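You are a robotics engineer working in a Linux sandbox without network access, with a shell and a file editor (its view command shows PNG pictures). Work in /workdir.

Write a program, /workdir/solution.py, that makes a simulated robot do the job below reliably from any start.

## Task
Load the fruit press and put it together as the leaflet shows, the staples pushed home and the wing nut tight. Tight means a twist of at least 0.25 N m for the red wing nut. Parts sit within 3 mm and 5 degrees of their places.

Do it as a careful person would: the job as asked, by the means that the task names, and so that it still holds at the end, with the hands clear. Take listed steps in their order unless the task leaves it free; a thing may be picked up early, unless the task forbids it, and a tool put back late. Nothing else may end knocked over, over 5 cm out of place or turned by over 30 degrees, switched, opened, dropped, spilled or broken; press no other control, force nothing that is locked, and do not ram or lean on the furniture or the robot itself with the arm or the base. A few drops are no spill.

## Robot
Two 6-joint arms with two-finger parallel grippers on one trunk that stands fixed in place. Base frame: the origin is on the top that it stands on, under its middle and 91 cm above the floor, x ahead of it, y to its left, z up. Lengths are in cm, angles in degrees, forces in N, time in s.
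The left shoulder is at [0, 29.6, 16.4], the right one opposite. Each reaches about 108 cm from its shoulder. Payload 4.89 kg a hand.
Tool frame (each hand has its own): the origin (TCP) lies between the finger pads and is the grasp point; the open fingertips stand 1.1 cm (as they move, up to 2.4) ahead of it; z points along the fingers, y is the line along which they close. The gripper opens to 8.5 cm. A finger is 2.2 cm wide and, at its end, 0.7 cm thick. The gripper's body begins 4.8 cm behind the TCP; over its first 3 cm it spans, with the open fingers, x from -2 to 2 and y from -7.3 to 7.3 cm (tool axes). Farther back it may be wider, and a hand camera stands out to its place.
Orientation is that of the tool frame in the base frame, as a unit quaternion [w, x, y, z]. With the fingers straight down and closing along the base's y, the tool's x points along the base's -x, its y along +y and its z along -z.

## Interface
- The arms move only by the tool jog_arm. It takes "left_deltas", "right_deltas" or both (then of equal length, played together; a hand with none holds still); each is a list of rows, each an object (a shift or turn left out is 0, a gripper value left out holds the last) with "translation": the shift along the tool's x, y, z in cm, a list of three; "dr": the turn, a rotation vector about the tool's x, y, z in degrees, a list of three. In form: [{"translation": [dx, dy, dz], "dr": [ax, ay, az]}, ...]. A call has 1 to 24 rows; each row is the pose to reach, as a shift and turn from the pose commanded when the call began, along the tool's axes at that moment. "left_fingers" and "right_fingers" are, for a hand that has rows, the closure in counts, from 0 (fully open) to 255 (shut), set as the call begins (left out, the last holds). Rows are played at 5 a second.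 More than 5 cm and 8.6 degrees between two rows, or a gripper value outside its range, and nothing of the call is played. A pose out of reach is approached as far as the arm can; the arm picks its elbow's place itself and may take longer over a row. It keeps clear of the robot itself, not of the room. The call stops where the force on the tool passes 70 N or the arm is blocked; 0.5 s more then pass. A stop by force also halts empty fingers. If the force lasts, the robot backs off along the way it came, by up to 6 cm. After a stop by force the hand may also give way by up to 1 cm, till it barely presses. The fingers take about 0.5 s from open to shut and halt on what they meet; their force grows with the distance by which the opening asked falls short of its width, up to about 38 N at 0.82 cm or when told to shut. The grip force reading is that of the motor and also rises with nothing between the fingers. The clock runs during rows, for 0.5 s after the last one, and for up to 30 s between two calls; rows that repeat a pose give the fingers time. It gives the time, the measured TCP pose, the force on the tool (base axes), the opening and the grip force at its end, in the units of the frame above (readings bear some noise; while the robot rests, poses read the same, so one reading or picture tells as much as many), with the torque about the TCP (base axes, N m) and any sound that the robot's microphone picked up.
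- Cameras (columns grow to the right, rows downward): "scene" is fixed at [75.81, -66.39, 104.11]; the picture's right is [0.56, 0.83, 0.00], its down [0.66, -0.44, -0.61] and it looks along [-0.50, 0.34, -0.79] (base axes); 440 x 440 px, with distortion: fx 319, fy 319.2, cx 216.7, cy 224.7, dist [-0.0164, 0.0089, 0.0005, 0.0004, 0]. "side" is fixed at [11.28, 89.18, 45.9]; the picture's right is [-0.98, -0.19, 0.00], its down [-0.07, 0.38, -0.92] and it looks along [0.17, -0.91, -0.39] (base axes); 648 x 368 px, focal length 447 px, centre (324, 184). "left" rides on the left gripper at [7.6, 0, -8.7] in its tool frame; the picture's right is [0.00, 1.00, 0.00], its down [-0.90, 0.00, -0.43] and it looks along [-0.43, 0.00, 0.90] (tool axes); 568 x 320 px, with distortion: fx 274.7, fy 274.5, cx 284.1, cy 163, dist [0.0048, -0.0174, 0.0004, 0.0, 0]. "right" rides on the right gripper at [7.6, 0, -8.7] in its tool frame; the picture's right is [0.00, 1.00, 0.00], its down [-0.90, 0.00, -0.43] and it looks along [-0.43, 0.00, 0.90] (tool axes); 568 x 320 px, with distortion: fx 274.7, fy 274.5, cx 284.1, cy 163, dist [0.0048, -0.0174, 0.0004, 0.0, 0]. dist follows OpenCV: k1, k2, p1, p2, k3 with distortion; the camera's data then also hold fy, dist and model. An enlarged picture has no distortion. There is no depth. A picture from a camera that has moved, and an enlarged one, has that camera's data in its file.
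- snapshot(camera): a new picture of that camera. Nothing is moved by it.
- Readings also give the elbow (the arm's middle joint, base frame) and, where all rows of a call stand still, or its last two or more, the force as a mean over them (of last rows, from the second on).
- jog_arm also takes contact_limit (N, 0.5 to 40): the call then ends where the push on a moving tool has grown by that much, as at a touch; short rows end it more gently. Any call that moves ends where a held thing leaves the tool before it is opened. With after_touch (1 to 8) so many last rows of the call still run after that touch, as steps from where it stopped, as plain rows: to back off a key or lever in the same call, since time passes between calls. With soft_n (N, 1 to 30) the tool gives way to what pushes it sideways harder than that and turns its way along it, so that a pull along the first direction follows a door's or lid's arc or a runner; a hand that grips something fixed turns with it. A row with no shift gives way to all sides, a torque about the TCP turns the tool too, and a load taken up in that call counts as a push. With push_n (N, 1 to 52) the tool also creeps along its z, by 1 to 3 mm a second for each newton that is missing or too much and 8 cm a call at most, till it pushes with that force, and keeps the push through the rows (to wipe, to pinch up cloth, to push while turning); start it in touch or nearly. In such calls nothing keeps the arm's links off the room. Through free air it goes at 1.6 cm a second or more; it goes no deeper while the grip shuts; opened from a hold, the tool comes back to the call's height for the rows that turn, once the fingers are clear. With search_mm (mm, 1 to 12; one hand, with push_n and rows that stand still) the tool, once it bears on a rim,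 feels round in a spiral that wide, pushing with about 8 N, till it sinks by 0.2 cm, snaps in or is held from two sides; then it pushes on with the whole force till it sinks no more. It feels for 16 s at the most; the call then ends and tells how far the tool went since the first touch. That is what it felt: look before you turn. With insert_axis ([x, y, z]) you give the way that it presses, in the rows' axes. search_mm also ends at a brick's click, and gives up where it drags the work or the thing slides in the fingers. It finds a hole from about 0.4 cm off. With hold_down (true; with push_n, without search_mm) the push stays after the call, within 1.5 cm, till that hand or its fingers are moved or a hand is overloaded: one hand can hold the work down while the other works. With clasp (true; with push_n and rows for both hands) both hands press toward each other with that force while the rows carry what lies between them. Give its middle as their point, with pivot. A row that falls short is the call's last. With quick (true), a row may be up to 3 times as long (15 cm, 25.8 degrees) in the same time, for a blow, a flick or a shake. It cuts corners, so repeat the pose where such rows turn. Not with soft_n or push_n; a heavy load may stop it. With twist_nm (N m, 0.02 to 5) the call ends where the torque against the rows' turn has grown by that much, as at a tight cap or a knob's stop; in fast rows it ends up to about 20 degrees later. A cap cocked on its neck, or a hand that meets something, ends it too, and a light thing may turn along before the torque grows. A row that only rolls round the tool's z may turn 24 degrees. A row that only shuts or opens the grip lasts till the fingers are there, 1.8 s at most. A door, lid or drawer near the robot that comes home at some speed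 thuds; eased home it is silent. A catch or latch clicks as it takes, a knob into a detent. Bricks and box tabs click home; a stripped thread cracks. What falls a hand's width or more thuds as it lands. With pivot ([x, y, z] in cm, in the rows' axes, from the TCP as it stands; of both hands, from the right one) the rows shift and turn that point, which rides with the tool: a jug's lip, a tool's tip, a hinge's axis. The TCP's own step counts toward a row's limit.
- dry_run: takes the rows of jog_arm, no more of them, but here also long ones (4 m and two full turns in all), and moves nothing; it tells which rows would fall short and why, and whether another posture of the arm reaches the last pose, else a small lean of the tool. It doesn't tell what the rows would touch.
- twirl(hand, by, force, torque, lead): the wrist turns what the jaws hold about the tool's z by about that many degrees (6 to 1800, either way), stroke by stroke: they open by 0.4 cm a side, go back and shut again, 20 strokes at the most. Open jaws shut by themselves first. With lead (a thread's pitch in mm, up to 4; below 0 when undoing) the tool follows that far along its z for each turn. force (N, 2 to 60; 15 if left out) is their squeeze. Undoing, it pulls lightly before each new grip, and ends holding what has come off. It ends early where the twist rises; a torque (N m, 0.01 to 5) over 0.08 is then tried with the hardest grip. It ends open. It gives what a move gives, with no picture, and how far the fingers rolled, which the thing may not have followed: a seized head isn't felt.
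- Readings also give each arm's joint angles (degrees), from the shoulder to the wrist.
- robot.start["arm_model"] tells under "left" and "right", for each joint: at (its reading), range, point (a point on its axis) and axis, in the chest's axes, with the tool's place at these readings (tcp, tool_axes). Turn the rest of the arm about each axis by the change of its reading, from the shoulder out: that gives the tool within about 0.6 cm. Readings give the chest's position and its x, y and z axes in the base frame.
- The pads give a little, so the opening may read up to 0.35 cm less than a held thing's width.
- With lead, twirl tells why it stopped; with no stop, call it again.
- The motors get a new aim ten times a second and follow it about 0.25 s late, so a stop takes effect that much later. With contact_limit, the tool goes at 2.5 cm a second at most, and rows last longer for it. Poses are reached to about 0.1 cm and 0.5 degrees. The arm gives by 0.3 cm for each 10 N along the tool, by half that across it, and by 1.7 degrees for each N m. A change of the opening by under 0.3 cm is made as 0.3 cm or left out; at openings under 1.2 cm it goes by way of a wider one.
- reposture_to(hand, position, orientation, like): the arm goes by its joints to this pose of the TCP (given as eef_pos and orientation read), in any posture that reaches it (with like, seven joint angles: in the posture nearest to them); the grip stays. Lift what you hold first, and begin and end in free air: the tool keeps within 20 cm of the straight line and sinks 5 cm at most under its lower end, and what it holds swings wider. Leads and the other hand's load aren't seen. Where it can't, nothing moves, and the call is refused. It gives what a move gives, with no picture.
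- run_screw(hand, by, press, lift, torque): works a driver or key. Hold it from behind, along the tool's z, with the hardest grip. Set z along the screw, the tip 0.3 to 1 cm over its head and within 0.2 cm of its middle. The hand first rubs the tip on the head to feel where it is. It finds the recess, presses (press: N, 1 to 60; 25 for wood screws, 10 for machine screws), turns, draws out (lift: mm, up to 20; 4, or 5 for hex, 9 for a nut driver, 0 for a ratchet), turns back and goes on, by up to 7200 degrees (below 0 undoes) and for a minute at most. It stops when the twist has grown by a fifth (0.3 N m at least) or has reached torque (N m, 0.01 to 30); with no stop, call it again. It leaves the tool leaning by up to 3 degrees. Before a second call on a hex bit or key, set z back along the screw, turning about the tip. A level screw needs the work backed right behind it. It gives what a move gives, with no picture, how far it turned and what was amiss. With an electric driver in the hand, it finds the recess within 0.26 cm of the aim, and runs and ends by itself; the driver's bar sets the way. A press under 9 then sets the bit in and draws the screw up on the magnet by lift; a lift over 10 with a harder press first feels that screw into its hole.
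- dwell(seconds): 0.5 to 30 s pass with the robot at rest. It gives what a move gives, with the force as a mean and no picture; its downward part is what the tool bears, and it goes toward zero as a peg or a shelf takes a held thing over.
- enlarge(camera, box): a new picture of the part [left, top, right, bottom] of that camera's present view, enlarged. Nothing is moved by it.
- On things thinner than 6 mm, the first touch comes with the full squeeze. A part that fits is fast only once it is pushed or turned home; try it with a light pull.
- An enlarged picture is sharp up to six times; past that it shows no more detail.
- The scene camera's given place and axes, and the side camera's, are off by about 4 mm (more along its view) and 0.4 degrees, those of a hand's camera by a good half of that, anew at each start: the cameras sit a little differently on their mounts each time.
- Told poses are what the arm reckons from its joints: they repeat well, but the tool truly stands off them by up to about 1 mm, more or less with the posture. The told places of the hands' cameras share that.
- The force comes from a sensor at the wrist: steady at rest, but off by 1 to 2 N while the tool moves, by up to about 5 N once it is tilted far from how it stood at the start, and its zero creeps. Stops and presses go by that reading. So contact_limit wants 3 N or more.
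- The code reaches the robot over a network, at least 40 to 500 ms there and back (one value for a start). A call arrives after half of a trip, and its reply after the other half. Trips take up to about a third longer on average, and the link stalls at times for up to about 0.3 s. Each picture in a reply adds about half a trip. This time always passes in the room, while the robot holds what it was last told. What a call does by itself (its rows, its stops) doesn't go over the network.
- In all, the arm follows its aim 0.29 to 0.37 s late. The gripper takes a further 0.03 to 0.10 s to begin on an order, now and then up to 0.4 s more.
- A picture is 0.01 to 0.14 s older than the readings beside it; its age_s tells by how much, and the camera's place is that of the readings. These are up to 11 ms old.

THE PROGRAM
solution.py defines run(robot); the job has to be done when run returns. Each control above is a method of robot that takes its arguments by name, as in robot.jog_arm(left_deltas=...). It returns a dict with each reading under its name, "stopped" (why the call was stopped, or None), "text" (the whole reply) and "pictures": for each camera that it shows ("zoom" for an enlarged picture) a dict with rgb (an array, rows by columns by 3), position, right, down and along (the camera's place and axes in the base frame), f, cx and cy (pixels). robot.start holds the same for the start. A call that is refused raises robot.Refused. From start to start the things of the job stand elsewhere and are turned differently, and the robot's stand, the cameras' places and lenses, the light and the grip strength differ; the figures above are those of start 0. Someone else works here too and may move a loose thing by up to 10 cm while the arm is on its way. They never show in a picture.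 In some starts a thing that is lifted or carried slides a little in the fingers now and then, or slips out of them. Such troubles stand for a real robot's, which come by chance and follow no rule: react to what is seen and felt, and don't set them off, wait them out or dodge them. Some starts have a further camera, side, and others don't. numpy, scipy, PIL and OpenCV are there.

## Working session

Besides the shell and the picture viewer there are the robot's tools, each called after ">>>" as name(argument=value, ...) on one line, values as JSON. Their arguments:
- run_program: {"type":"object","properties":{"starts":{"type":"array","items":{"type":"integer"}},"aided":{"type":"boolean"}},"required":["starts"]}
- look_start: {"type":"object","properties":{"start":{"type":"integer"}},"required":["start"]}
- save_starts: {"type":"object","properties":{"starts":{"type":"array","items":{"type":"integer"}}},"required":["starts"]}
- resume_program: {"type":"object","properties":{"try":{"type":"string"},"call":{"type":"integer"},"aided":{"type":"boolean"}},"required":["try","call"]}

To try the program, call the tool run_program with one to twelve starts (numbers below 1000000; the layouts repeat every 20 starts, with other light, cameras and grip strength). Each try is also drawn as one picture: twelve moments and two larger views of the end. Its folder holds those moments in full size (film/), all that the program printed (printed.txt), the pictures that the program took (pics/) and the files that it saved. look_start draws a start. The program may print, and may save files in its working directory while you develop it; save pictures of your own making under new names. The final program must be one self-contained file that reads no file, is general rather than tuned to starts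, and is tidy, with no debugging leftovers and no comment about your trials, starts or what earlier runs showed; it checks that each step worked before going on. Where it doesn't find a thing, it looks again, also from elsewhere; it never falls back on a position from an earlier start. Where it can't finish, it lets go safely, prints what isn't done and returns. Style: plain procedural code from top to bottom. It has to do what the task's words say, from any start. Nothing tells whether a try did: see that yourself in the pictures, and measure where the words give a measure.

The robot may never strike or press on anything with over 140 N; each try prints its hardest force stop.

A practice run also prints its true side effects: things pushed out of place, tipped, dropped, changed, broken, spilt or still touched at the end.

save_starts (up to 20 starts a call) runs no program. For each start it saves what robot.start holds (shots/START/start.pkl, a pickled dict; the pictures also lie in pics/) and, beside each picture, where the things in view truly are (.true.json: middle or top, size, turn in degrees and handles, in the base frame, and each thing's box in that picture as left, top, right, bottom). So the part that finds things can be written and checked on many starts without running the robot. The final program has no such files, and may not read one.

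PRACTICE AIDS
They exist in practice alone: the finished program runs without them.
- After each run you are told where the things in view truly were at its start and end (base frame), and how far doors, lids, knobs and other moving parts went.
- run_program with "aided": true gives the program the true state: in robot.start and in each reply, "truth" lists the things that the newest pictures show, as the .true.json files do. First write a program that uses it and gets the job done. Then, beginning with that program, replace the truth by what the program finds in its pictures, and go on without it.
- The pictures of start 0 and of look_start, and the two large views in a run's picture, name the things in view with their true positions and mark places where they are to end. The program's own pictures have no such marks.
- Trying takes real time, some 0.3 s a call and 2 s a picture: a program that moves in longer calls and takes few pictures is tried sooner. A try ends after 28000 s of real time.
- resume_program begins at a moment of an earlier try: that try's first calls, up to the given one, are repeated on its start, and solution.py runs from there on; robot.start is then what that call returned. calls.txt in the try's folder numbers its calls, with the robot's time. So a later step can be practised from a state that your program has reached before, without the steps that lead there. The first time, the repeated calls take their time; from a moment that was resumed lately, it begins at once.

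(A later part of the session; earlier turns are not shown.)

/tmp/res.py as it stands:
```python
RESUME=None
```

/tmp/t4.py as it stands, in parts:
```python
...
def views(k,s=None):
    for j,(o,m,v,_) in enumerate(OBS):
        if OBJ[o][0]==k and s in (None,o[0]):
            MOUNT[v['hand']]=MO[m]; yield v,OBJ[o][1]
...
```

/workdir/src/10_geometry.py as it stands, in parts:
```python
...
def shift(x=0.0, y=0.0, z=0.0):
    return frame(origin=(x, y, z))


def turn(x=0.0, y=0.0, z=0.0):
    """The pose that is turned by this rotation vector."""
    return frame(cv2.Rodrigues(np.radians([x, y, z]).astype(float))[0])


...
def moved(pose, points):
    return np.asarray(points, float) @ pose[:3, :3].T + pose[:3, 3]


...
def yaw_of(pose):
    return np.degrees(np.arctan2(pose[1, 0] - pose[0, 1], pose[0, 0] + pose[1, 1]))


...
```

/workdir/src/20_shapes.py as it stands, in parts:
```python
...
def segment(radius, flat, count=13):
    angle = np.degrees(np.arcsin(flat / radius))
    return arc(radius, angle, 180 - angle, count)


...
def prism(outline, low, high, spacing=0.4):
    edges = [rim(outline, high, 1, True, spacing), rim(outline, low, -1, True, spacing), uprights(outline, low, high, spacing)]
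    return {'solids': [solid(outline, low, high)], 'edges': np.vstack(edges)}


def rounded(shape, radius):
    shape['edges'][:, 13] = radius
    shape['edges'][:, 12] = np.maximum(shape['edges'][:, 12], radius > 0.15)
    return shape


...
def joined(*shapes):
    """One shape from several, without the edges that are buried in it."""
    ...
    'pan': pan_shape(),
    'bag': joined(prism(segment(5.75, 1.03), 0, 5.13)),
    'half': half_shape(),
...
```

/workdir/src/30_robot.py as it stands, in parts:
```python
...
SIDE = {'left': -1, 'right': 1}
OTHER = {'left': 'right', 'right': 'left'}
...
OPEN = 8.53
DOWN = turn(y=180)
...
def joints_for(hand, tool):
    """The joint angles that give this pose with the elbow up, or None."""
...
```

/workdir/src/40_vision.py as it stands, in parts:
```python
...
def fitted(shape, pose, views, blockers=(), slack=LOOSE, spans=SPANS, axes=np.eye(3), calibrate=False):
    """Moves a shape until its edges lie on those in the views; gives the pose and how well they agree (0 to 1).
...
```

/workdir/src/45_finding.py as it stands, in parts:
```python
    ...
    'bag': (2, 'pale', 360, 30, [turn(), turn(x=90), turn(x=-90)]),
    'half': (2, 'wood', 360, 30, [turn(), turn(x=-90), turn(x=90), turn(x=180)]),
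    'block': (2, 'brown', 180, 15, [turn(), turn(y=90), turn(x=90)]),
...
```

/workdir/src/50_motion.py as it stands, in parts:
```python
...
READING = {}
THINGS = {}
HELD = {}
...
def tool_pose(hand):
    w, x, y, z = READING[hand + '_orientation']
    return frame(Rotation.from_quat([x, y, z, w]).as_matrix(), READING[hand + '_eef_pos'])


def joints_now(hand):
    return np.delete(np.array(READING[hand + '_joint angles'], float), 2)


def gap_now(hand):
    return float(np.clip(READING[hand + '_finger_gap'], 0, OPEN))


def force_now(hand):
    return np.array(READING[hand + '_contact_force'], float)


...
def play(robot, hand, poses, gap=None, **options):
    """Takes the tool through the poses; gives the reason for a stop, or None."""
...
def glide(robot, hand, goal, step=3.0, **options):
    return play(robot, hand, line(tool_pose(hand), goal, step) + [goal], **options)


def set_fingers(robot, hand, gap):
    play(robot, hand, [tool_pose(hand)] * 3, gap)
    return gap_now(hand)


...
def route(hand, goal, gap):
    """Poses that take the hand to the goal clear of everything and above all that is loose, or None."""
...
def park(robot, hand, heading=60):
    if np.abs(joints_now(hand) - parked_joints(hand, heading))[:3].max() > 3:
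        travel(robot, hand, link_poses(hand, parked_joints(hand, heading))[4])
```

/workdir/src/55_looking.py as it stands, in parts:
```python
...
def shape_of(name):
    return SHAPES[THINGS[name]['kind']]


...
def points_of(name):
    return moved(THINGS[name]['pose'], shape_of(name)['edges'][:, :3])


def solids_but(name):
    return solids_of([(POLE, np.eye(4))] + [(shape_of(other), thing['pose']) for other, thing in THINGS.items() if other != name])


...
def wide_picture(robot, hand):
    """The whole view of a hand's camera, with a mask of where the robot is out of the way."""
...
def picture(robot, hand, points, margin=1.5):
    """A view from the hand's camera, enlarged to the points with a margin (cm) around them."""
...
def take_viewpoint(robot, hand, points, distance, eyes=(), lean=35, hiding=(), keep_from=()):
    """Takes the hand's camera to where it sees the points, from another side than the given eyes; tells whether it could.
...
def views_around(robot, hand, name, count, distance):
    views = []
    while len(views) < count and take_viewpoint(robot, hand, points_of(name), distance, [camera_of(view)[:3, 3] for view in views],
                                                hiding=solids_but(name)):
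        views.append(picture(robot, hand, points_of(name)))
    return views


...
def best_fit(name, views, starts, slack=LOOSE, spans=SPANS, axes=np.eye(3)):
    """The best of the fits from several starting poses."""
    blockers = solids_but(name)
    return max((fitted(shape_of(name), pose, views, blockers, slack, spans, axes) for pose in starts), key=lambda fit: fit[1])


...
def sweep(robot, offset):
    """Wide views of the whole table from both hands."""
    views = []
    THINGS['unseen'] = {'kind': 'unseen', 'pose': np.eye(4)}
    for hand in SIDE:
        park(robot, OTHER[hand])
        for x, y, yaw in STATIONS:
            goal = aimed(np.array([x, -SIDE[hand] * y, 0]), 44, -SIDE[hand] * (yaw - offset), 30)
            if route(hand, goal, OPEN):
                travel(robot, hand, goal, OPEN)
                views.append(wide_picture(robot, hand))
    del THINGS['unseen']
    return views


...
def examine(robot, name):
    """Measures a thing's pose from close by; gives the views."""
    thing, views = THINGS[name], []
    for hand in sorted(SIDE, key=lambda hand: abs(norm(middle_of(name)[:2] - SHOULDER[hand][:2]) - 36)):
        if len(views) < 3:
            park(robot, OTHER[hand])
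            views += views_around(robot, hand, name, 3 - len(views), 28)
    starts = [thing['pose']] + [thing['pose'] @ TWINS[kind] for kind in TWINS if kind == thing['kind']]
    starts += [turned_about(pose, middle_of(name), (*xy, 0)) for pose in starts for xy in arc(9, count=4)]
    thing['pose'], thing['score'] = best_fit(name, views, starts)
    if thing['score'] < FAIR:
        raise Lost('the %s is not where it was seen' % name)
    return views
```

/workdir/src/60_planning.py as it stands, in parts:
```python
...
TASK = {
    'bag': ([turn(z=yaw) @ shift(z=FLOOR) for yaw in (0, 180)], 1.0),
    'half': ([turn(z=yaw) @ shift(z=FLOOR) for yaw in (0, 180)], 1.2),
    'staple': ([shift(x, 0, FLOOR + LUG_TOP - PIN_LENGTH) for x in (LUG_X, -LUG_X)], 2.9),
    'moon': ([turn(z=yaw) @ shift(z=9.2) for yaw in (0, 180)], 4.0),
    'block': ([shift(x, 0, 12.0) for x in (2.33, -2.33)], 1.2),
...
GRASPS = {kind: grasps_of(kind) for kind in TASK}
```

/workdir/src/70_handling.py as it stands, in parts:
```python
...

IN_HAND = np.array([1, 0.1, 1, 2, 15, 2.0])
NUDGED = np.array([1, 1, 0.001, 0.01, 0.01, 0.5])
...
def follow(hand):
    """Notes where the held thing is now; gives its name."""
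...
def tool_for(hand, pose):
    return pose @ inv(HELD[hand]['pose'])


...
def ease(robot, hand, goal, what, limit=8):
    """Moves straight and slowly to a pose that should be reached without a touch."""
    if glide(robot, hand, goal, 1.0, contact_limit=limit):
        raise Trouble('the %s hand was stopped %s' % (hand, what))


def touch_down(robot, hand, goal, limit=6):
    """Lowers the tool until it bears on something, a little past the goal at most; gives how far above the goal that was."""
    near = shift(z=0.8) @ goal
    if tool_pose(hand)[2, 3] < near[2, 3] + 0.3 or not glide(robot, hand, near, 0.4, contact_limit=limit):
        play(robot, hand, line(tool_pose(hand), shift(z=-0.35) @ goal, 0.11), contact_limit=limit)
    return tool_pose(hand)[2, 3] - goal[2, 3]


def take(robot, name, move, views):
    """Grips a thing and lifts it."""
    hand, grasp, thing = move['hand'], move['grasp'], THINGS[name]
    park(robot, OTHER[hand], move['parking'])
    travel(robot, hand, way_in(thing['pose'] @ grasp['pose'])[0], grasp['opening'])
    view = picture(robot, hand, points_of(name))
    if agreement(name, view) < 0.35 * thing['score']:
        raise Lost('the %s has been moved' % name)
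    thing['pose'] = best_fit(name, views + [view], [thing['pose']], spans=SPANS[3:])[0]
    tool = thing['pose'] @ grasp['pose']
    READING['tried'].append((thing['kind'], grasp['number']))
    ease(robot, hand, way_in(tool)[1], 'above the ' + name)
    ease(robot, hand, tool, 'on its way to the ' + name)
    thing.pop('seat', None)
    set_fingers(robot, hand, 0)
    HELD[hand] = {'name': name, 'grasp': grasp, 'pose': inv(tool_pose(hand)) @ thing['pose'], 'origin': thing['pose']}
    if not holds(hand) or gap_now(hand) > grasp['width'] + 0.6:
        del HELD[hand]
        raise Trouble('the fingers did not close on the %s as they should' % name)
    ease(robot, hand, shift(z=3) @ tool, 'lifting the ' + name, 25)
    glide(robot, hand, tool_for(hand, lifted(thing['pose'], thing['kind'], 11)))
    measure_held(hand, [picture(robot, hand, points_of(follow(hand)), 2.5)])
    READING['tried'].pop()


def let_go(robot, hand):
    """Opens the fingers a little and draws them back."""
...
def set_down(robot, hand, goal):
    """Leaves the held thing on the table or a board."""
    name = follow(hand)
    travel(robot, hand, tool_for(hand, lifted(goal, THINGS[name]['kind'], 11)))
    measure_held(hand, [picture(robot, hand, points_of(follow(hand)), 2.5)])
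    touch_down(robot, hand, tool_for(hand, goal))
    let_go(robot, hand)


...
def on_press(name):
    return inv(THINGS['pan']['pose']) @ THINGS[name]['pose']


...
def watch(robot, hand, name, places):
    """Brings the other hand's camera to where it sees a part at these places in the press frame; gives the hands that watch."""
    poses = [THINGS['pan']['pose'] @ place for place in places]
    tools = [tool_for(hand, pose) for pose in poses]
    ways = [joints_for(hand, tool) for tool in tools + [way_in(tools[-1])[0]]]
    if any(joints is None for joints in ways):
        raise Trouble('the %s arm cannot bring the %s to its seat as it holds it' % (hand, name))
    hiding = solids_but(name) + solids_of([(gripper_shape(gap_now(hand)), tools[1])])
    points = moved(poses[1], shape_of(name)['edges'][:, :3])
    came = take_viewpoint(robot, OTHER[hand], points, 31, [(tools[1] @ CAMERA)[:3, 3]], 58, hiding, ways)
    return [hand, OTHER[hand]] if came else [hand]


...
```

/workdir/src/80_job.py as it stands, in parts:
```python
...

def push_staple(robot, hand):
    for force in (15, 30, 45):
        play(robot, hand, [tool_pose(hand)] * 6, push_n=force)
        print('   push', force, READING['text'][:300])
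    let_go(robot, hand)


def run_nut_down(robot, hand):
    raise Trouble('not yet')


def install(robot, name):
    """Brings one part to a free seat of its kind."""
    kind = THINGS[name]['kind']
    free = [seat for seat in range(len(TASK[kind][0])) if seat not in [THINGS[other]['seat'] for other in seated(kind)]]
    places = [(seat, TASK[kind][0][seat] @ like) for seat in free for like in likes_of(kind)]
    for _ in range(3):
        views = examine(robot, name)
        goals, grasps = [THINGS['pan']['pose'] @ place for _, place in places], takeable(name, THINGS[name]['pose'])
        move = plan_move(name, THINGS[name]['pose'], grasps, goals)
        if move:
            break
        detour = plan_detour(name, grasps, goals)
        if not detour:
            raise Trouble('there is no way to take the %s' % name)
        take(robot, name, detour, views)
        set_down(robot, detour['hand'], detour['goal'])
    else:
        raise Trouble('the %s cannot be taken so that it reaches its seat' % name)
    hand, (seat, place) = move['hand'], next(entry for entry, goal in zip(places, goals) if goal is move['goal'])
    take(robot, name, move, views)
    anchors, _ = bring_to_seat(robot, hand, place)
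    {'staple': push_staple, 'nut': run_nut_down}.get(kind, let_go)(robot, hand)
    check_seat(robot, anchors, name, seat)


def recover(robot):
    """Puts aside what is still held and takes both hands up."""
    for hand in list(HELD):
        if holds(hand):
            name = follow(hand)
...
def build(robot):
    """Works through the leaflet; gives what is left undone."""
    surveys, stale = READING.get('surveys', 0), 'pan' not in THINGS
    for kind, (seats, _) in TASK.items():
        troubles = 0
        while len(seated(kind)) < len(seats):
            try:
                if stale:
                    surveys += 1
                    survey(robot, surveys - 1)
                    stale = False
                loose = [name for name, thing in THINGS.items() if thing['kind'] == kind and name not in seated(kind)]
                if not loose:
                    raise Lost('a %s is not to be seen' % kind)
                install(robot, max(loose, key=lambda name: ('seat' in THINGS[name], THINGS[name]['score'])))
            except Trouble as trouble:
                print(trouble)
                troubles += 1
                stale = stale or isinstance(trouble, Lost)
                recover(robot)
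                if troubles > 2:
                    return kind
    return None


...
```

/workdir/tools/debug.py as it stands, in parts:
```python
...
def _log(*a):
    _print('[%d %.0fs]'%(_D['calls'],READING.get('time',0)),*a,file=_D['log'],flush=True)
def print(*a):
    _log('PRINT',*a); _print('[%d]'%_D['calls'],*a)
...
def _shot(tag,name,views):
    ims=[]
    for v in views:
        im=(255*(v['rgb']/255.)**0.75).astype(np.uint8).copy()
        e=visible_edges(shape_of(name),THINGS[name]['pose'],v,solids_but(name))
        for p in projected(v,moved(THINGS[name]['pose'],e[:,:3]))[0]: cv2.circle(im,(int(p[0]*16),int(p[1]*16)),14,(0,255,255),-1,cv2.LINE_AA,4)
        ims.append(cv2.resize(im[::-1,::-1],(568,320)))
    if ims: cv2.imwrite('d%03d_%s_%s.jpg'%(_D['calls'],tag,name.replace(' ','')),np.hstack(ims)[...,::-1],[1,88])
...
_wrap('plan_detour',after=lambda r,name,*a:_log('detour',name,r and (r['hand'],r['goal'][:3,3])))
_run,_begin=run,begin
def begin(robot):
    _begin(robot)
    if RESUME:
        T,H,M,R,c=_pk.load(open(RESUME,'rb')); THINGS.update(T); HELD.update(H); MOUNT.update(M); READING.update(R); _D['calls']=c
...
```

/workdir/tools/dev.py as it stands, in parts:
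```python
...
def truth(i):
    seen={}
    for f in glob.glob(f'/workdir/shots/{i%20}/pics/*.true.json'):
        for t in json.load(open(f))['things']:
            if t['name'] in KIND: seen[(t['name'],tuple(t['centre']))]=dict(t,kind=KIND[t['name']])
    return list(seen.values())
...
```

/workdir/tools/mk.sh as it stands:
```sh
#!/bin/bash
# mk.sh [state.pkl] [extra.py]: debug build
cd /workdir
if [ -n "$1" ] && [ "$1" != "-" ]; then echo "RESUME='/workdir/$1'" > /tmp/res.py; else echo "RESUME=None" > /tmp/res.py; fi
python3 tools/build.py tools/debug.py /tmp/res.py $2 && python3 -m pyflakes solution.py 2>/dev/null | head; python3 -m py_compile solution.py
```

View /workdir/v/a.png

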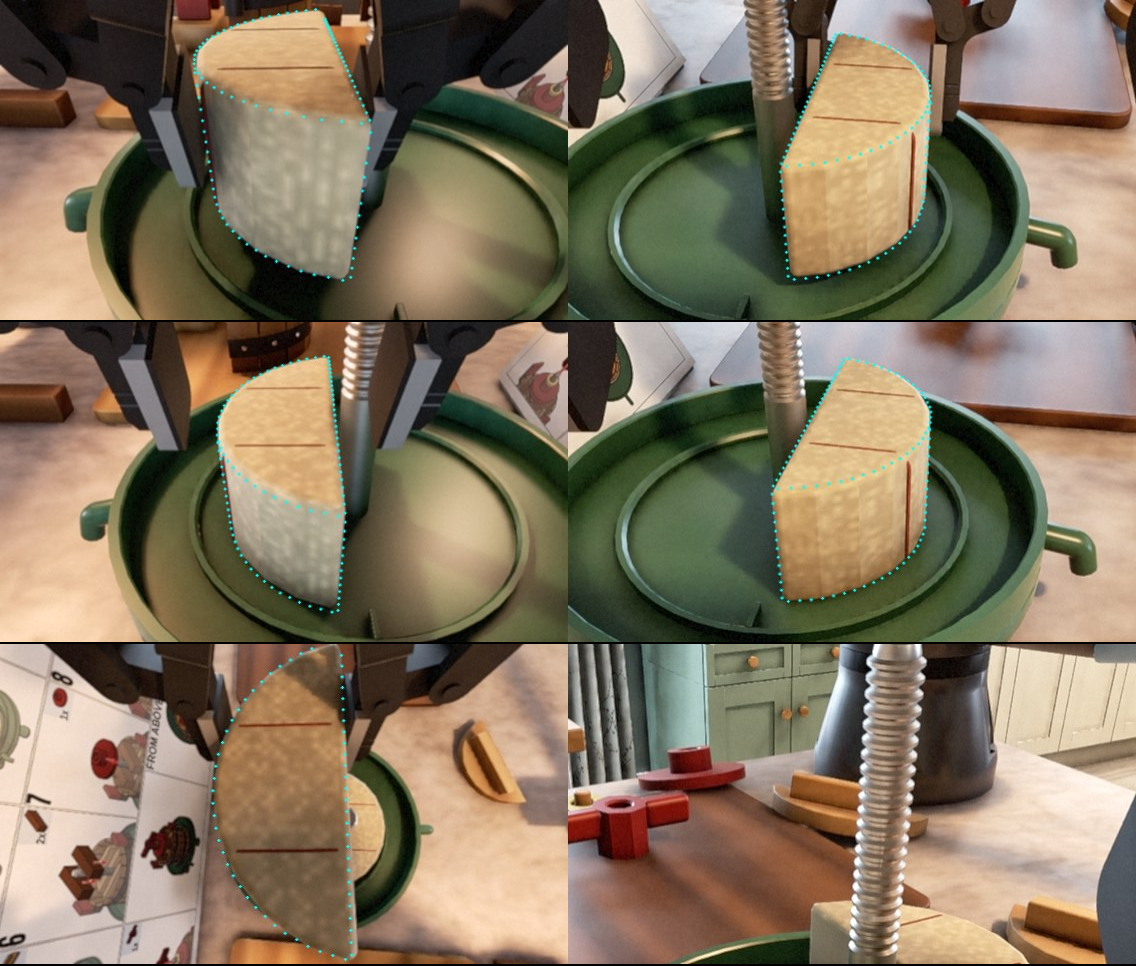

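```bash
cd /workdir && cat > tools/sub.py <<'E'
"""sub(file, old, new): exact single replacement in a source file"""
def sub(f,old,new,n=1):
    p='/workdir/'+f if '/' in f else '/workdir/src/'+f
    s=open(p).read()
    assert s.count(old)>=1 and (n==0 or s.count(old)==n), (f,old[:60],s.count(old))
    open(p,'w').write(s.replace(old,new))
def between(f,a,b,new):
    p='/workdir/'+f if '/' in f else '/workdir/src/'+f
    s=open(p).read(); i=s.index(a); j=s.index(b,i+1) if b else len(s)
    open(p,'w').write(s[:i]+new+s[j:])
E
python3 - <<'E'
exec(open('/workdir/tools/sub.py').read())
sub('20_shapes.py',"joined(prism(segment(5.75, 1.03), 0, 5.13))","joined(rounded(prism(segment(5.74, 1.02), 0, 5.18), 0.14))")
sub('45_finding.py',"[turn(), turn(x=-90), turn(x=90), turn(x=180)]","[turn(), turn(x=-90), turn(x=90)]")
sub('55_looking.py',"""            if route(hand, goal, OPEN):
                travel(robot, hand, goal, OPEN)
                views.append(wide_picture(robot, hand))
""","""            poses = route(hand, goal, OPEN)
            if poses:
                play(robot, hand, poses + poses[-1:] * 2, OPEN)
                views.append(wide_picture(robot, hand))
""")
sub('55_looking.py',"""        if len(views) < 3:
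            park(robot, OTHER[hand])
            views += views_around(robot, hand, name, 3 - len(views), 28)""","""        if len(views) < 2:
            park(robot, OTHER[hand])
            views += views_around(robot, hand, name, 2 - len(views), 28)""")
sub('55_looking.py',"""    \"\"\"The best of the fits from several starting poses.\"\"\"
    blockers = solids_but(name)
    return max((fitted(shape_of(name), pose, views, blockers, slack, spans, axes) for pose in starts), key=lambda fit: fit[1])
""","""    \"\"\"The fit from the first starting pose, unless one from another is clearly better.\"\"\"
    blockers = solids_but(name)
    fits = [fitted(shape_of(name), pose, views, blockers, slack, spans, axes) for pose in starts]
    return max(fits, key=lambda fit: fit[1] * (1.04 if fit is fits[0] else 1))
""")
between('70_handling.py',"def touch_down","def take(",'''def touch_down(robot, hand, goal, past=0.0, limit=5):
    """Lowers the tool to the goal, or that much past it, unless it bears on something; gives how far above the goal it ends."""
    near = shift(z=0.7) @ goal
    if tool_pose(hand)[2, 3] < near[2, 3] + 0.3 or not glide(robot, hand, near, 0.4, contact_limit=limit):
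        glide(robot, hand, shift(z=-past) @ goal, 0.11, contact_limit=limit)
    return tool_pose(hand)[2, 3] - goal[2, 3]


''')
sub('70_handling.py',"""    touch_down(robot, hand, tool_for(hand, goal))
""","""    touch_down(robot, hand, tool_for(hand, goal), 0.3)
""")
sub('70_handling.py',"""    points = moved(poses[1], shape_of(name)['edges'][:, :3])
    came = take_viewpoint(robot, OTHER[hand], points, 31,""","""    points = np.vstack([moved(pose, shape_of(name)['edges'][:, :3]) for pose in poses[:2]])
    came = take_viewpoint(robot, OTHER[hand], points, 34,""")
sub('70_handling.py',"IN_HAND = np.array([1, 0.1, 1, 2, 15, 2.0])","IN_HAND = np.array([0.3, 0.05, 0.3, 0.7, 2, 0.7])")
between('80_job.py',"def push_staple","def install",'''def push_staple(robot, hand):
    name = follow(hand)
    for force in (10, 18, 28, 40):
        play(robot, hand, [tool_pose(hand)] * 6, push_n=force)
        follow(hand)
        print('   push', force, 'z %.2f' % (on_press(name)[2, 3] - 9.27), force_now(hand), READING['text'][-200:].replace('\\n', ' ') if force == 10 else '', READING.get('sound'))
        _shot('push', name, [picture(robot, OTHER[hand], np.vstack([points_of(n) for n in seated('half') + [name]]))])
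    let_go(robot, hand)


def turning_room(hand, tool):
    """How far the wrist can turn clockwise from this pose."""
    joints = joints_for(hand, tool)
    return -1.0 if joints is None or abs(joints[5]) > 168 else 168 - SIDE[hand] * joints[5]


def twist_now(hand):
    return READING[hand + '_torque'][2]


def roll(robot, hand, angle, step, **options):
    """Turns the tool about its own axis; clockwise, seen from above, for an angle over 0."""
    count = int(np.ceil(abs(angle) / step))
    return play(robot, hand, [tool_pose(hand) @ turn(z=angle * (i + 1) / count) for i in range(count)], **options)


def regrip_nut(robot, hand):
    """Lets go of the nut, turns the wrist back above its wings and takes it again."""
    name, grasp = follow(hand), HELD[hand]['grasp']
    origin = HELD.pop(hand)['origin']
    set_fingers(robot, hand, grasp['width'] + 0.7)
    glide(robot, hand, shift(z=3.2) @ tool_pose(hand), 1.6)
    pose, score = best_fit(name, [picture(robot, hand, points_of(name))], [THINGS[name]['pose']], np.array([0.02, 0.02, 0.05, 0.01, 0.01, 20]))
    THINGS[name]['pose'] = shift(*THINGS['pan']['pose'][:2, 3], pose[2, 3]) @ turn(z=yaw_of(pose))
    print('   nut', '%.2f' % score, on_press(name)[:3, 3], inv(THINGS['pan']['pose']) @ pose[:, 3], '%.0f' % yaw_of(pose))
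    grasp = max(GRASPS['nut'], key=lambda grasp: turning_room(hand, THINGS[name]['pose'] @ grasp['pose']))
    tool = THINGS[name]['pose'] @ grasp['pose']
    roll(robot, hand, turning_room(hand, tool_pose(hand)) - turning_room(hand, tool), 22)
    glide(robot, hand, shift(z=2.8) @ tool)
    ease(robot, hand, tool, 'on its way to the nut')
    set_fingers(robot, hand, 0)
    HELD[hand] = {'name': name, 'grasp': grasp, 'pose': inv(tool_pose(hand)) @ THINGS[name]['pose'], 'origin': origin}


def run_nut_down(robot, hand):
    for stroke in range(3 if not seated('washer') else 14):
        stopped = roll(robot, hand, turning_room(hand, tool_pose(hand)), 8, push_n=5, twist_nm=0.2)
        name = follow(hand)
        print('   stroke', stroke, 'z %.2f' % on_press(name)[2, 3], force_now(hand), READING[hand + '_torque'], 'gap %.2f' % gap_now(hand), (stopped or '')[:50], READING.get('sound'))
        if stopped and on_press(name)[2, 3] < 17.5:
            for i in range(25):
                roll(robot, hand, 2, 1)
                print('    t', READING[hand + '_torque'], force_now(hand), '%.1f' % yaw_of(tool_pose(hand) @ DOWN))
                if abs(twist_now(hand)) > 0.45 or turning_room(hand, tool_pose(hand)) < 2:
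                    break
            if abs(twist_now(hand)) > 0.45:
                break
        regrip_nut(robot, hand)
    let_go(robot, hand)


''')
sub('80_job.py',"if troubles > 2:","if troubles > 3:")
sub('tools/debug.py',"""    if RESUME:""","""    for t in robot.start.get('truth',[]):
        for c,kinds in globals().get('ONLY',{}).items():
            if t['name']=='fruit press pan' and norm(np.array(t['centre'][:2])-c)<0.15: globals()['SKIP']=[k for k in TASK if k not in kinds]
    if RESUME:""")
sub('tools/debug.py',"_run,_begin=run,begin","""_seated=seated
def seated(kind):
    import sys
    if kind in globals().get('SKIP',[]) and sys._getframe(1).f_code.co_name=='build': return [0,1]
    return _seated(kind)
_travel=travel
def travel(robot,hand,goal,gap=None):
    try: _travel(robot,hand,goal,gap)
    except Trouble:
        _log('travel failed',joints_now(hand),joints_for(hand,goal),(goal-tool_pose(hand))[:3,3],READING['text'][:300].replace('\\n',' ')); raise
_run,_begin=run,begin""")
E
python3 - <<'E'
exec(open('/workdir/tools/dev.py').read())
c=lambda s:tuple([t for t in truth(s) if t['kind']=='pan'][0]['centre'][:2])
open('/tmp/only.py','w').write('ONLY=%r\n'%{c(1):['half','staple'],c(12):['half','staple'],c(2):['nut']})
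print(open('/tmp/only.py').read())
E
tools/mk.sh - /tmp/only.py
```

```text
ONLY={(37.7, 0.3): ['half', 'staple'], (35.0, -1.5): ['half', 'staple'], (37.7, 2.1): ['nut']}
```

>>> run_program(starts=[21,32,22], aided=true)

```text
start 21: the program ran to its end; ended at 266 s after 118 calls; force stops 0; side effects: none; picture: runs/009_start21/film.png
truly, at the start (base frame, cm): fruit press pan middle [37.7, 0.3, 9.5], turned -89.0 degrees; press basket half middle [51.5, 34.4, 5.1], turned -123.0 degrees; basket staple middle [25.4, 34.9, 4.0], turned -92.0 degrees; apple pulp bag middle [15.7, -8.5, 2.6], turned 50.0 degrees; half moon board middle [42.8, -19.6, 2.6], turned -154.0 degrees; pressing block middle [46.9, 18.7, 2.4], turned -10.0 degrees; press basket half middle [34.4, 30.1, 5.5], turned -92.0 degrees; basket staple middle [25.6, 39.9, 4.0], turned -92.0 degrees; apple pulp bag middle [38.9, -49.9, 2.6], turned 179.0 degrees; half moon board middle [14.3, -25.0, 1.4], turned -87.0 degrees; pressing block middle [22.9, 19.4, 2.4], turned 34.0 degrees; pressure plate middle [21.8, -41.3, 2.4], turned 179.0 degrees; brass thrust washer middle [33.0, -41.9, 2.2], turned -92.0 degrees; red wing nut middle [33.3, -35.1, 2.7], turned -2.0 degrees; fruit press leaflet middle [62.7, -0.1, 13.3], turned -93.0 degrees; beech press board middle [35.2, 30.0, 1.9], turned -92.0 degrees
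truly, at the end (base frame, cm): fruit press pan middle [37.7, 0.3, 9.5], turned -89.0 degrees; press basket half middle [42.6, 0.2, 8.4], turned -90.0 degrees; basket staple middle [25.4, 34.9, 4.0], turned -92.0 degrees; apple pulp bag middle [15.7, -8.5, 2.6], turned 50.0 degrees; half moon board middle [42.8, -19.6, 2.6], turned -154.0 degrees; pressing block middle [46.9, 18.7, 2.4], turned -10.0 degrees; press basket half middle [34.4, 30.1, 5.5], turned -92.0 degrees; basket staple middle [25.6, 39.9, 4.0], turned -92.0 degrees; apple pulp bag middle [38.9, -49.9, 2.6], turned 179.0 degrees; half moon board middle [14.3, -25.0, 1.4], turned -87.0 degrees; pressing block middle [22.9, 19.4, 2.4], turned 34.0 degrees; pressure plate middle [21.8, -41.3, 2.4], turned 179.0 degrees; brass thrust washer middle [33.0, -41.9, 2.2], turned -92.0 degrees; red wing nut middle [33.3, -35.1, 2.7], turned -2.0 degrees; beech press board middle [35.2, 30.0, 1.9], turned -92.0 degrees
[98] there is no way to take the half 2
[104] there is no way to take the half 2
[110] there is no way to take the half 2
[116] there is no way to take the half 2
[118] left undone from the half on

start 32: the program ran to its end; ended at 568 s after 248 calls; force stops 0; side effects: none; picture: runs/009_start32/film.png
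truly, at the start (base frame, cm): fruit press pan middle [35.0, -1.5, 9.5], turned -90.0 degrees; press basket half middle [56.4, 40.3, 3.3], turned -67.0 degrees; basket staple middle [25.4, 34.9, 4.0], turned -87.0 degrees; apple pulp bag middle [48.3, -27.3, 3.8], turned 12.0 degrees; half moon board middle [29.0, -20.6, 2.6], turned -92.0 degrees; pressing block middle [24.9, 16.3, 2.3], turned -44.0 degrees; press basket half middle [34.8, 31.0, 5.5], turned -87.0 degrees; basket staple middle [25.2, 39.9, 4.0], turned -87.0 degrees; apple pulp bag middle [33.0, -50.2, 2.6], turned 0.0 degrees; half moon board middle [22.3, -41.9, 2.6], turned -81.0 degrees; pressing block middle [17.4, 1.6, 1.2], turned -163.0 degrees; pressure plate middle [47.3, -43.1, 2.4], turned 103.0 degrees; brass thrust washer middle [33.5, -41.9, 2.2], turned -90.0 degrees; red wing nut middle [33.5, -35.1, 2.7], turned 0.0 degrees; fruit press leaflet middle [63.1, 0.7, 13.3], turned -89.0 degrees; dark press board middle [35.0, -31.5, 1.6], turned -90.0 degrees
truly, at the end (base frame, cm): fruit press pan middle [35.0, -1.5, 9.5], turned -90.0 degrees; press basket half middle [40.1, -1.3, 8.3], turned -87.0 degrees; basket staple middle [25.4, 34.9, 4.0], turned -87.0 degrees; apple pulp bag middle [48.3, -27.3, 3.8], turned 12.0 degrees; half moon board middle [29.0, -20.6, 2.6], turned -92.0 degrees; pressing block middle [24.9, 16.3, 2.3], turned -44.0 degrees; press basket half middle [32.6, -1.6, 8.4], turned 91.0 degrees; basket staple middle [25.2, 39.9, 4.0], turned -87.0 degrees; apple pulp bag middle [33.0, -50.2, 2.6], turned 0.0 degrees; half moon board middle [22.3, -41.9, 2.6], turned -81.0 degrees; pressing block middle [17.4, 1.6, 1.2], turned -163.0 degrees;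 pressure plate middle [47.3, -43.1, 2.4], turned 103.0 degrees; brass thrust washer middle [33.5, -41.9, 2.2], turned -90.0 degrees; red wing nut middle [33.5, -35.1, 2.7], turned 0.0 degrees; fruit press leaflet middle [63.1, 0.7, 13.3], turned -89.0 degrees; beech press board middle [35.7, 31.0, 1.9], turned -87.0 degrees
truly, parts that move: island near top drawer slides from 0 (shut) to 482 (open) mm: 0 at the start, 0 to 0 on the way, 0 at the end
[96] the half 1 sits 3.5 mm and 5 degrees off
[135] the half 1 sits 2.5 mm and 3 degrees off
[206] the half 2 sits 1.3 mm and 4 degrees off
[246] the half 2 sits 1.7 mm and 4 degrees off
[248] left undone from the half on

start 22: the program ran to its end; ended at 288 s after 134 calls; force stops 0; side effects: fpress nut is still touched; picture: runs/009_start22/film.png
truly, at the start (base frame, cm): fruit press pan middle [37.7, 2.1, 9.5], turned -92.0 degrees; press basket half middle [46.2, 43.7, 5.5], turned 98.0 degrees; basket staple middle [24.4, 39.9, 4.0], turned -88.0 degrees; apple pulp bag middle [52.6, -24.2, 3.4], turned -1.0 degrees; half moon board middle [16.8, -6.4, 1.4], turned 108.0 degrees; pressing block middle [23.3, 51.5, 2.0], turned 28.0 degrees; press basket half middle [33.6, 35.7, 5.5], turned -88.0 degrees; basket staple middle [24.3, 44.9, 4.0], turned -88.0 degrees; apple pulp bag middle [16.3, -33.7, 2.6], turned 77.0 degrees; half moon board middle [36.4, -19.0, 2.6], turned -101.0 degrees; pressing block middle [18.3, 16.4, 1.2], turned -179.0 degrees; pressure plate middle [46.6, -33.3, 2.4], turned -166.0 degrees; brass thrust washer middle [33.5, -36.9, 2.2], turned -90.0 degrees; red wing nut middle [33.5, -30.1, 2.7], turned 0.0 degrees; fruit press leaflet middle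 [62.0, 3.9, 13.3], turned -90.0 degrees; dark press board middle [35.0, -26.5, 1.6], turned -90.0 degrees
truly, at the end (base frame, cm): fruit press pan middle [37.7, 2.2, 9.5], turned -92.0 degrees; press basket half middle [46.2, 43.7, 5.5], turned 98.0 degrees; basket staple middle [24.4, 39.9, 4.0], turned -88.0 degrees; apple pulp bag middle [52.6, -24.2, 3.4], turned -1.0 degrees; half moon board middle [16.8, -6.4, 1.4], turned 108.0 degrees; pressing block middle [23.3, 51.5, 2.0], turned 28.0 degrees; press basket half middle [33.6, 35.7, 5.5], turned -88.0 degrees; basket staple middle [24.3, 44.9, 4.0], turned -88.0 degrees; apple pulp bag middle [16.3, -33.7, 2.6], turned 77.0 degrees; half moon board middle [36.4, -19.0, 2.6], turned -101.0 degrees; pressing block middle [18.3, 16.4, 1.2], turned -179.0 degrees; pressure plate middle [46.6, -33.3, 2.4], turned -166.0 degrees; brass thrust washer middle [33.5, -36.9, 2.2], turned -90.0 degrees; red wing nut middle [38.9, 2.2, 19.6], turned 74.0 degrees; fruit press leaflet middle [62.0, 3.9, 13.3], turned -90.0 degrees; dark press board middle [35.0, -26.5, 1.6], turned -90.0 degrees
[89]    stroke 0 z 18.38 [-0.4 -0.1  2.9] [-0.07, 0.0, 0.06] gap 3.33  None
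[92]    nut 0.68 [-0.    0.   18.38] [ 0.02  0.06 18.38  1.  ] -106
[98]    stroke 1 z 18.26 [-1.8 -5.3  5.3] [0.07, 0.04, 0.05] gap 3.33  None
[101]    nut 0.52 [-0.    0.   18.25] [ 0.06 -0.09 18.25  1.  ] 28
[107]    stroke 2 z 18.09 [-0.5 -1.7  5.7] [0.01, 0.02, 0.06] gap 3.33  None
[110]    nut 0.59 [-0.    0.   18.09] [-0.01 -0.05 18.09  1.  ] 73
[120] the nut sits 8.3 mm and 0 degrees off
[132] the left hand was stopped lifting the nut
 line 1556, in recover
    set_down(robot, hand, HELD[hand]['origin'])
    ~~~~~~~~^^^^^^^^^^^^^^^^^^^^^^^^^^^^^^^^^^^
  File "solution.py", line 1348, in set_down
    travel(robot, hand, tool_for(hand, lifted(goal, THINGS[name]['kind'], 11)))
    ~~~~~~^^^^^^^^^^^^^^^^^^^^^^^^^^^^^^^^^^^^^^^^^^^^^^^^^^^^^^^^^^^^^^^^^^^^^
  File "solution.py", line 1677, in travel
    try: _travel(robot,hand,goal,gap)
         ~~~~~~~^^^^^^^^^^^^^^^^^^^^^
  File "solution.py", line 787, in travel
    raise Trouble('the %s arm fell short (%s)' % (hand, stopped))
<run_path>.Trouble: the left arm fell short (stopped in row 2 (left hand): the held thing left the tool; the commanded pose is now the measured one)
```

```bash
cd /workdir && for s in 21 32 22; do echo "== $s"; cut -c1-200 runs/009_start$s/log.txt | awk '/=== state/{p=1} p||/mount|PRINT|failed/' | grep -v "stock\|^ \|Traceback" | head -44; done
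```

```text
== 21
[59 138s] mount left [-0.05 -0.09 -0.37] [-0.1   0.1  -0.09] right [-0.07 -0.09 -0.1 ] [-0.16  0.22 -0.17]
[59 138s] === state half 1
[63 165s] examine half 1 2 0.79 [51.61 34.46  5.14] yaw -123.9 tilt 16.2 | err [0.11 0.06 0.04] true yaw -123 tilt 16
[63 165s] take half 1 left 60 tip [-1.25  6.5   6.28] tilt 20 open 2.6
[66 176s] agreement 0.67
[72 186s] held half 1 1 0.47 gap 0.88 slip [0.21 0.08 0.2 ] [-0.    0.45 -0.21] [51.66 34.59 15.95] yaw -123.8 tilt 16.1 | err [ 0.06 -0.11 -0.35] true yaw -127 tilt 18
[77 195s] pan [37.81  0.29  9.5 ] yaw -89.2 tilt 0.0 | err [ 0.11 -0.01 -0.  ] true yaw -89 tilt 0 left [ 0.04  0.   -0.  ] right [-0.01 -0.   -0.01]
[79 195s] held half 1 2 0.52 gap 0.88 slip [ 0.2   0.18 -0.13] [0.92 0.7  0.81] [43.18  0.57 26.03] yaw -90.4 tilt 0.4 | err [0.18 0.17 0.03] true yaw -93 tilt 1
[83 205s] held half 1 2 0.66 gap 0.88 slip [0.05 0.25 0.06] [1.89 0.66 2.56] [43.33  0.24  9.3 ] yaw -90.9 tilt 0.2 | err [ 0.23  0.04 -0.1 ] true yaw -92 tilt 1
[86 211s] touch 0.17 [-0.5  2.1  2.7]
[90 215s] pan [37.75  0.32  9.5 ] yaw -89.3 tilt 0.0 | err [ 0.05  0.02 -0.  ] true yaw -89 tilt 0 left [ 0.01 -0.01  0.01] right [-0.03  0.01 -0.01]
[92 215s] seat half 1 0.75 off 0.23 2.7 [ 0.22 -0.11  4.3 ] [42.74  0.22  8.41] yaw -90.1 tilt 2.5 | err [0.14 0.02 0.01] true yaw -90 tilt 3
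[92 215s] === state half 2
[98 229s] examine half 2 2 0.51 [34.18 28.76  5.4 ] yaw 83.3 tilt 179.8 | err [-0.22 -1.34 -0.1 ] true yaw -92 tilt 0
[98 229s] detour half 2 None
[98 229s] PRINT there is no way to take the half 2
[100 234s] === state half 2
[104 240s] examine half 2 2 0.51 [34.19 28.78  5.41] yaw 30.3 tilt 179.8 | err [-0.21 -1.32 -0.09] true yaw -92 tilt 0
[104 240s] detour half 2 None
[104 240s] PRINT there is no way to take the half 2
[106 245s] === state half 2
[110 251s] examine half 2 2 0.51 [34.17 28.77  5.42] yaw 14.2 tilt 179.8 | err [-0.23 -1.33 -0.08] true yaw -92 tilt 0
[110 251s] detour half 2 None
[110 251s] PRINT there is no way to take the half 2
[112 256s] === state half 2
[116 261s] examine half 2 2 0.51 [34.19 28.77  5.41] yaw 47.4 tilt 179.7 | err [-0.21 -1.33 -0.09] true yaw -92 tilt 0
[116 261s] detour half 2 None
[116 261s] PRINT there is no way to take the half 2
[118 266s] PRINT left undone from the half on
[118 266s] cpu 65
== 32
[61 156s] mount left [-0.08  0.02 -0.11] [-0.18  0.06 -0.09] right [-0.    0.21  0.35] [ 0.04  0.02 -0.09]
[61 156s] === state half 1
[65 179s] examine half 1 2 0.78 [56.42 40.26  3.2 ] yaw -55.6 tilt 90.1 | err [ 0.02 -0.04 -0.1 ] true yaw -67 tilt 90
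[65 179s] take half 1 left 60 tip [-5.38  3.86  6.36] tilt 25 open 2.6
[68 187s] agreement 0.67
[74 201s] held half 1 1 0.26 gap 0.92 slip [ 0.08 -0.07 -0.25] [ 0.34  0.76 -0.28] [56.53 40.32 14.71] yaw -55.8 tilt 91.0 | err [-0.07  0.02 -0.29] true yaw -65 tilt 90
[81 216s] pan [34.84 -1.48  9.5 ] yaw -90.3 tilt 0.0 | err [-0.16  0.02 -0.  ] true yaw -90 tilt 0 left [0.08 0.04 0.  ] right [-0.02 -0.01  0.01]
[83 216s] held half 1 2 0.48 gap 0.92 slip [ 0.29  0.03 -0.37] [ 1.37  0.18 -0.39] [40.14 -1.45 25.87] yaw -90.2 tilt 1.3 | err [0.04 0.15 0.17] true yaw -96 tilt 2
[87 228s] held half 1 2 0.43 gap 0.92 slip [ 0.6   0.11 -0.22] [ 1.81 -1.15 -0.12] [40.21 -1.32  9.34] yaw -90.6 tilt 1.5 | err [0.01 0.28 0.04] true yaw -96 tilt 1
[90 235s] touch 0.04 [-1.6 -1.2  0.6]
[94 239s] pan [34.77 -1.54  9.5 ] yaw -90.1 tilt 0.0 | err [-0.23 -0.04 -0.  ] true yaw -90 tilt 0 left [0.03 0.01 0.  ] right [-0.05 -0.04  0.03]
[96 239s] seat half 1 0.75 off 0.35 5.0 [ 0.18 -0.14  4.33] [39.77 -1.87  8.4 ] yaw -94.0 tilt 3.2 | err [-0.13  0.03 -0.  ] true yaw -94 tilt 3
[96 239s] PRINT the half 1 sits 3.5 mm and 5 degrees off
[98 246s] === state half 1
[104 260s] examine half 1 2 0.71 [39.87 -1.91  8.45] yaw -94.3 tilt 3.1 | err [-0.03 -0.01  0.05] true yaw -94 tilt 3
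[104 260s] take half 1 left 60 tip [-1.25  6.5   6.28] tilt 20 open 2.6
[109 275s] agreement 0.54
[115 287s] held half 1 1 0.49 gap 0.88 slip [0.21 0.03 0.19] [ 0.34 -0.44  0.13] [39.82 -1.75 15.18] yaw -94.6 tilt 3.3 | err [ 0.02 -0.15 -0.32] true yaw -99 tilt 5
[120 297s] pan [34.89 -1.49  9.5 ] yaw -90.2 tilt 0.0 | err [-0.11  0.01 -0.  ] true yaw -90 tilt 0 left [-0.01 -0.   -0.  ] right [-0.01  0.    0.01]
[122 297s] held half 1 2 0.48 gap 0.88 slip [ 0.2   0.1  -0.11] [ 0.95 -0.06  1.15] [40.15 -1.36 26.03] yaw -91.4 tilt 0.4 | err [ 0.05  0.04 -0.07] true yaw -94 tilt 1
[126 309s] held half 1 2 0.58 gap 0.88 slip [ 0.16  0.11 -0.04] [ 1.6  -0.07  2.36] [40.31 -1.53  9.43] yaw -91.5 tilt 0.1 | err [ 0.01  0.07 -0.07] true yaw -93 tilt 1
[129 316s] touch 0.01 [-1.7 -0.4  2. ]
[133 320s] pan [34.8 -1.5  9.5] yaw -90.4 tilt 0.0 | err [-0.2  0.  -0. ] true yaw -90 tilt 0 left [ 0.01 -0.   -0.01] right [-0.03  0.01 -0.01]
[135 320s] seat half 1 0.72 off 0.25 3.3 [ 0.19 -0.13  4.31] [39.8  -1.72  8.39] yaw -92.0 tilt 2.8 | err [ 0.   -0.02 -0.01] true yaw -92 tilt 3
[135 320s] PRINT the half 1 sits 2.5 mm and 3 degrees off
[137 327s] === state half 1
[142 340s] examine half 1 2 0.73 [39.85 -1.76  8.47] yaw -92.1 tilt 3.1 | err [ 0.05 -0.06  0.07] true yaw -92 tilt 3
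[142 340s] take half 1 right 60 tip [1.25 6.5  6.28] tilt 20 open 2.6
[145 355s] agreement 0.66
[151 366s] held half 1 1 0.38 gap 0.88 slip [-0.32 -0.01  0.04] [ 0.55  8.39 -0.17] [39.89 -1.46 15.53] yaw -92.2 tilt 6.6 | err [0.19 0.44 0.13] true yaw -88 tilt 3
[156 376s] pan [34.84 -1.57  9.5 ] yaw -89.9 tilt 0.0 | err [-0.16 -0.07 -0.  ] true yaw -90 tilt 0 right [-0.02 -0.    0.02] left [0.04 0.01 0.04]
[158 376s] held half 1 2 0.50 gap 0.88 slip [-0.23  0.07 -0.06] [ 1.31  0.45 -1.48] [40.14 -2.15 25.72] yaw -88.7 tilt 7.9 | err [ 0.04 -0.15  0.02] true yaw -86 tilt 7
[162 388s] held half 1 2 0.75 gap 0.88 slip [-0.12  0.14  0.1 ] [ 2.57  0.78 -3.18] [40.31 -1.43  9.28] yaw -88.2 tilt 0.5 | err [ 0.01 -0.13 -0.12] true yaw -88 tilt 1
[165 395s] touch 0.04 [ 0.   0.2 -1.3]
[169 400s] pan [34.84 -1.58  9.5 ] yaw -89.9 tilt 0.0 | err [-0.16 -0.08 -0.  ] true yaw -90 tilt 0 right [-0.05 -0.01  0.01] left [0.03 0.01 0.02]
[171 400s] seat half 1 0.74 off 0.13 0.6 [ 0.07 -0.03  3.89] [39.78 -1.61  8.12] yaw -89.4 tilt 0.3 | err [-0.02 -0.11 -0.18] true yaw -89 tilt 0
[171 400s] === state half 2
[176 416s] examine half 2 2 0.69 [34.82 30.96  5.41] yaw -86.7 tilt 0.1 | err [ 0.02 -0.04 -0.09] true yaw -87 tilt 0
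[176 416s] take half 2 left 60 tip [1.25 6.5  6.28] tilt 20 open 2.6
[178 421s] agreement 0.57
[184 433s] held half 2 1 0.42 gap 0.84 slip [-0.37  0.03 -0.03] [-0.47  0.71 -0.01] [34.79 30.69 15.24] yaw -87.0 tilt 1.1 | err [ 0.19 -0.11 -0.16] true yaw -83 tilt 1
[191 452s] pan [34.88 -1.52  9.5 ] yaw -90.0 tilt 0.0 | err [-0.12 -0.02 -0.  ] true yaw -90 tilt 0 left [ 0.    0.01 -0.  ] right [-0.   -0.01  0.01]
[193 452s] held half 2 2 0.61 gap 0.84 slip [-0.2   0.08 -0.12] [ 0.47 -0.87 -0.59] [32.01 -1.58 25.9 ] yaw 91.1 tilt 1.6 | err [-0.19  0.02  0.  ] true yaw 94 tilt 2
[197 464s] held half 2 2 0.60 gap 0.84 slip [-0.16  0.14 -0.01] [ 1.1  -1.61 -1.53] [31.93 -1.35  9.33] yaw 91.0 tilt 0.7 | err [-0.17  0.05 -0.07] true yaw 93 tilt 1
== 22
[59 137s] mount left [ 0.19 -0.09  0.31] [-0.09 -0.15 -0.12] right [-0.21 -0.13  0.05] [-0.13 -0.19 -0.25]
[59 137s] === state nut
[66 168s] examine nut 2 0.77 [ 33.47 -30.09   2.75] yaw 0.0 tilt 0.3 | err [-0.03  0.01  0.05] true yaw 0 tilt 0
[66 168s] take nut right 60 tip [0.  0.  0.8] tilt 0 open 5.1
[69 175s] agreement 0.70
[75 186s] held nut 1 0.65 gap 3.33 slip [0.04 0.03 0.04] [ 0.07 -0.28  0.03] [ 33.39 -30.01  12.49] yaw -0.1 tilt 0.6 | err [-0.01 -0.01 -0.01] true yaw 0 tilt 0
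[80 198s] pan [37.71  2.13  9.5 ] yaw -91.4 tilt 0.0 | err [0.01 0.03 0.  ] true yaw -92 tilt 0 right [-0.01  0.01  0.01] left [ 0.03 -0.    0.01]
[82 198s] held nut 2 0.73 gap 3.33 slip [0.01 0.01 0.02] [ 0.08  0.53 -0.07] [38.84  2.07 23.25] yaw -91.3 tilt 1.1 | err [ 0.04 -0.03 -0.05] true yaw -91 tilt 1
[86 202s] held nut 2 0.72 gap 3.33 slip [0.05 0.03 0.  ] [ 0.06  0.46 -0.04] [38.97  2.15 21.27] yaw -91.8 tilt 0.4 | err [ 0.07  0.05 -0.03] true yaw -92 tilt 1
[88 204s] STOP right stopped in row 6 (right hand): the force on the tool changed by as muc F [0.3, 0.8, -1.4] T [-0.03, -0.01, 0.05] gap 3.33
[88 205s] touch 1.19 [ 0.3  0.8 -1.4]
[89 206s] PRINT    stroke 0 z 18.38 [-0.4 -0.1  2.9] [-0.07, 0.0, 0.06] gap 3.33  None
[92 210s] PRINT    nut 0.68 [-0.    0.   18.38] [ 0.02  0.06 18.38  1.  ] -106
[98 225s] PRINT    stroke 1 z 18.26 [-1.8 -5.3  5.3] [0.07, 0.04, 0.05] gap 3.33  None
[101 228s] PRINT    nut 0.52 [-0.    0.   18.25] [ 0.06 -0.09 18.25  1.  ] 28
[107 246s] PRINT    stroke 2 z 18.09 [-0.5 -1.7  5.7] [0.01, 0.02, 0.06] gap 3.33  None
[110 250s] PRINT    nut 0.59 [-0.    0.   18.09] [-0.01 -0.05 18.09  1.  ] 73
[118 261s] pan [37.7  2.1  9.5] yaw -91.6 tilt 0.0 | err [ 0. -0.  0.] true yaw -92 tilt 0 right [-0.02  0.02  0.01] left [ 0.03 -0.02  0.02]
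[120 261s] seat nut 0.75 off 0.83 0.4 [ 0.01 -0.01 18.03] [38.93  2.05 19.52] yaw 73.9 tilt 0.4 | err [ 0.03 -0.05 -0.08] true yaw 74 tilt 0
[120 261s] PRINT the nut sits 8.3 mm and 0 degrees off
[120 261s] === state nut
[126 274s] examine nut 2 0.79 [38.91  2.04 19.47] yaw 74.0 tilt 0.7 | err [ 0.01 -0.06 -0.13] true yaw 74 tilt 0
[126 274s] take nut left 60 tip [0.  0.  0.8] tilt 0 open 5.1
[128 278s] agreement 0.72
[132 284s] STOP left stopped in row 2 (left hand): the force on the tool changed by as much F [-4.2, 3.4, 7.1] T [0.03, 0.09, -0.02] gap 3.33
[132 286s] PRINT the left hand was stopped lifting the nut
[134 287s] STOP left stopped in row 2 (left hand): the held thing left the tool; the comman F [0.3, 0.7, 0.2] T [-0.1, 0.03, 0.01] gap 0.0
[134 288s] travel failed [ 35.3   2.8 104.1 108.   89.7  87.3] [ 35.29   2.99 104.34 108.03  89.61  87.09] [-0.06  0.05 -0.35] time: 288.4 left_eef_pos: [38.97, 2.02, 23.45] left_orientation: [0.002, 
<run_path>.Trouble: the left hand was stopped lifting the nut

During handling of the above exception, another exception occurred:

<run_path>.Trouble: the left arm fell short (stopped in row 2 (left hand): the held thing left the tool; the commanded pose is now the measured one)

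[134 288s] cpu 58
```

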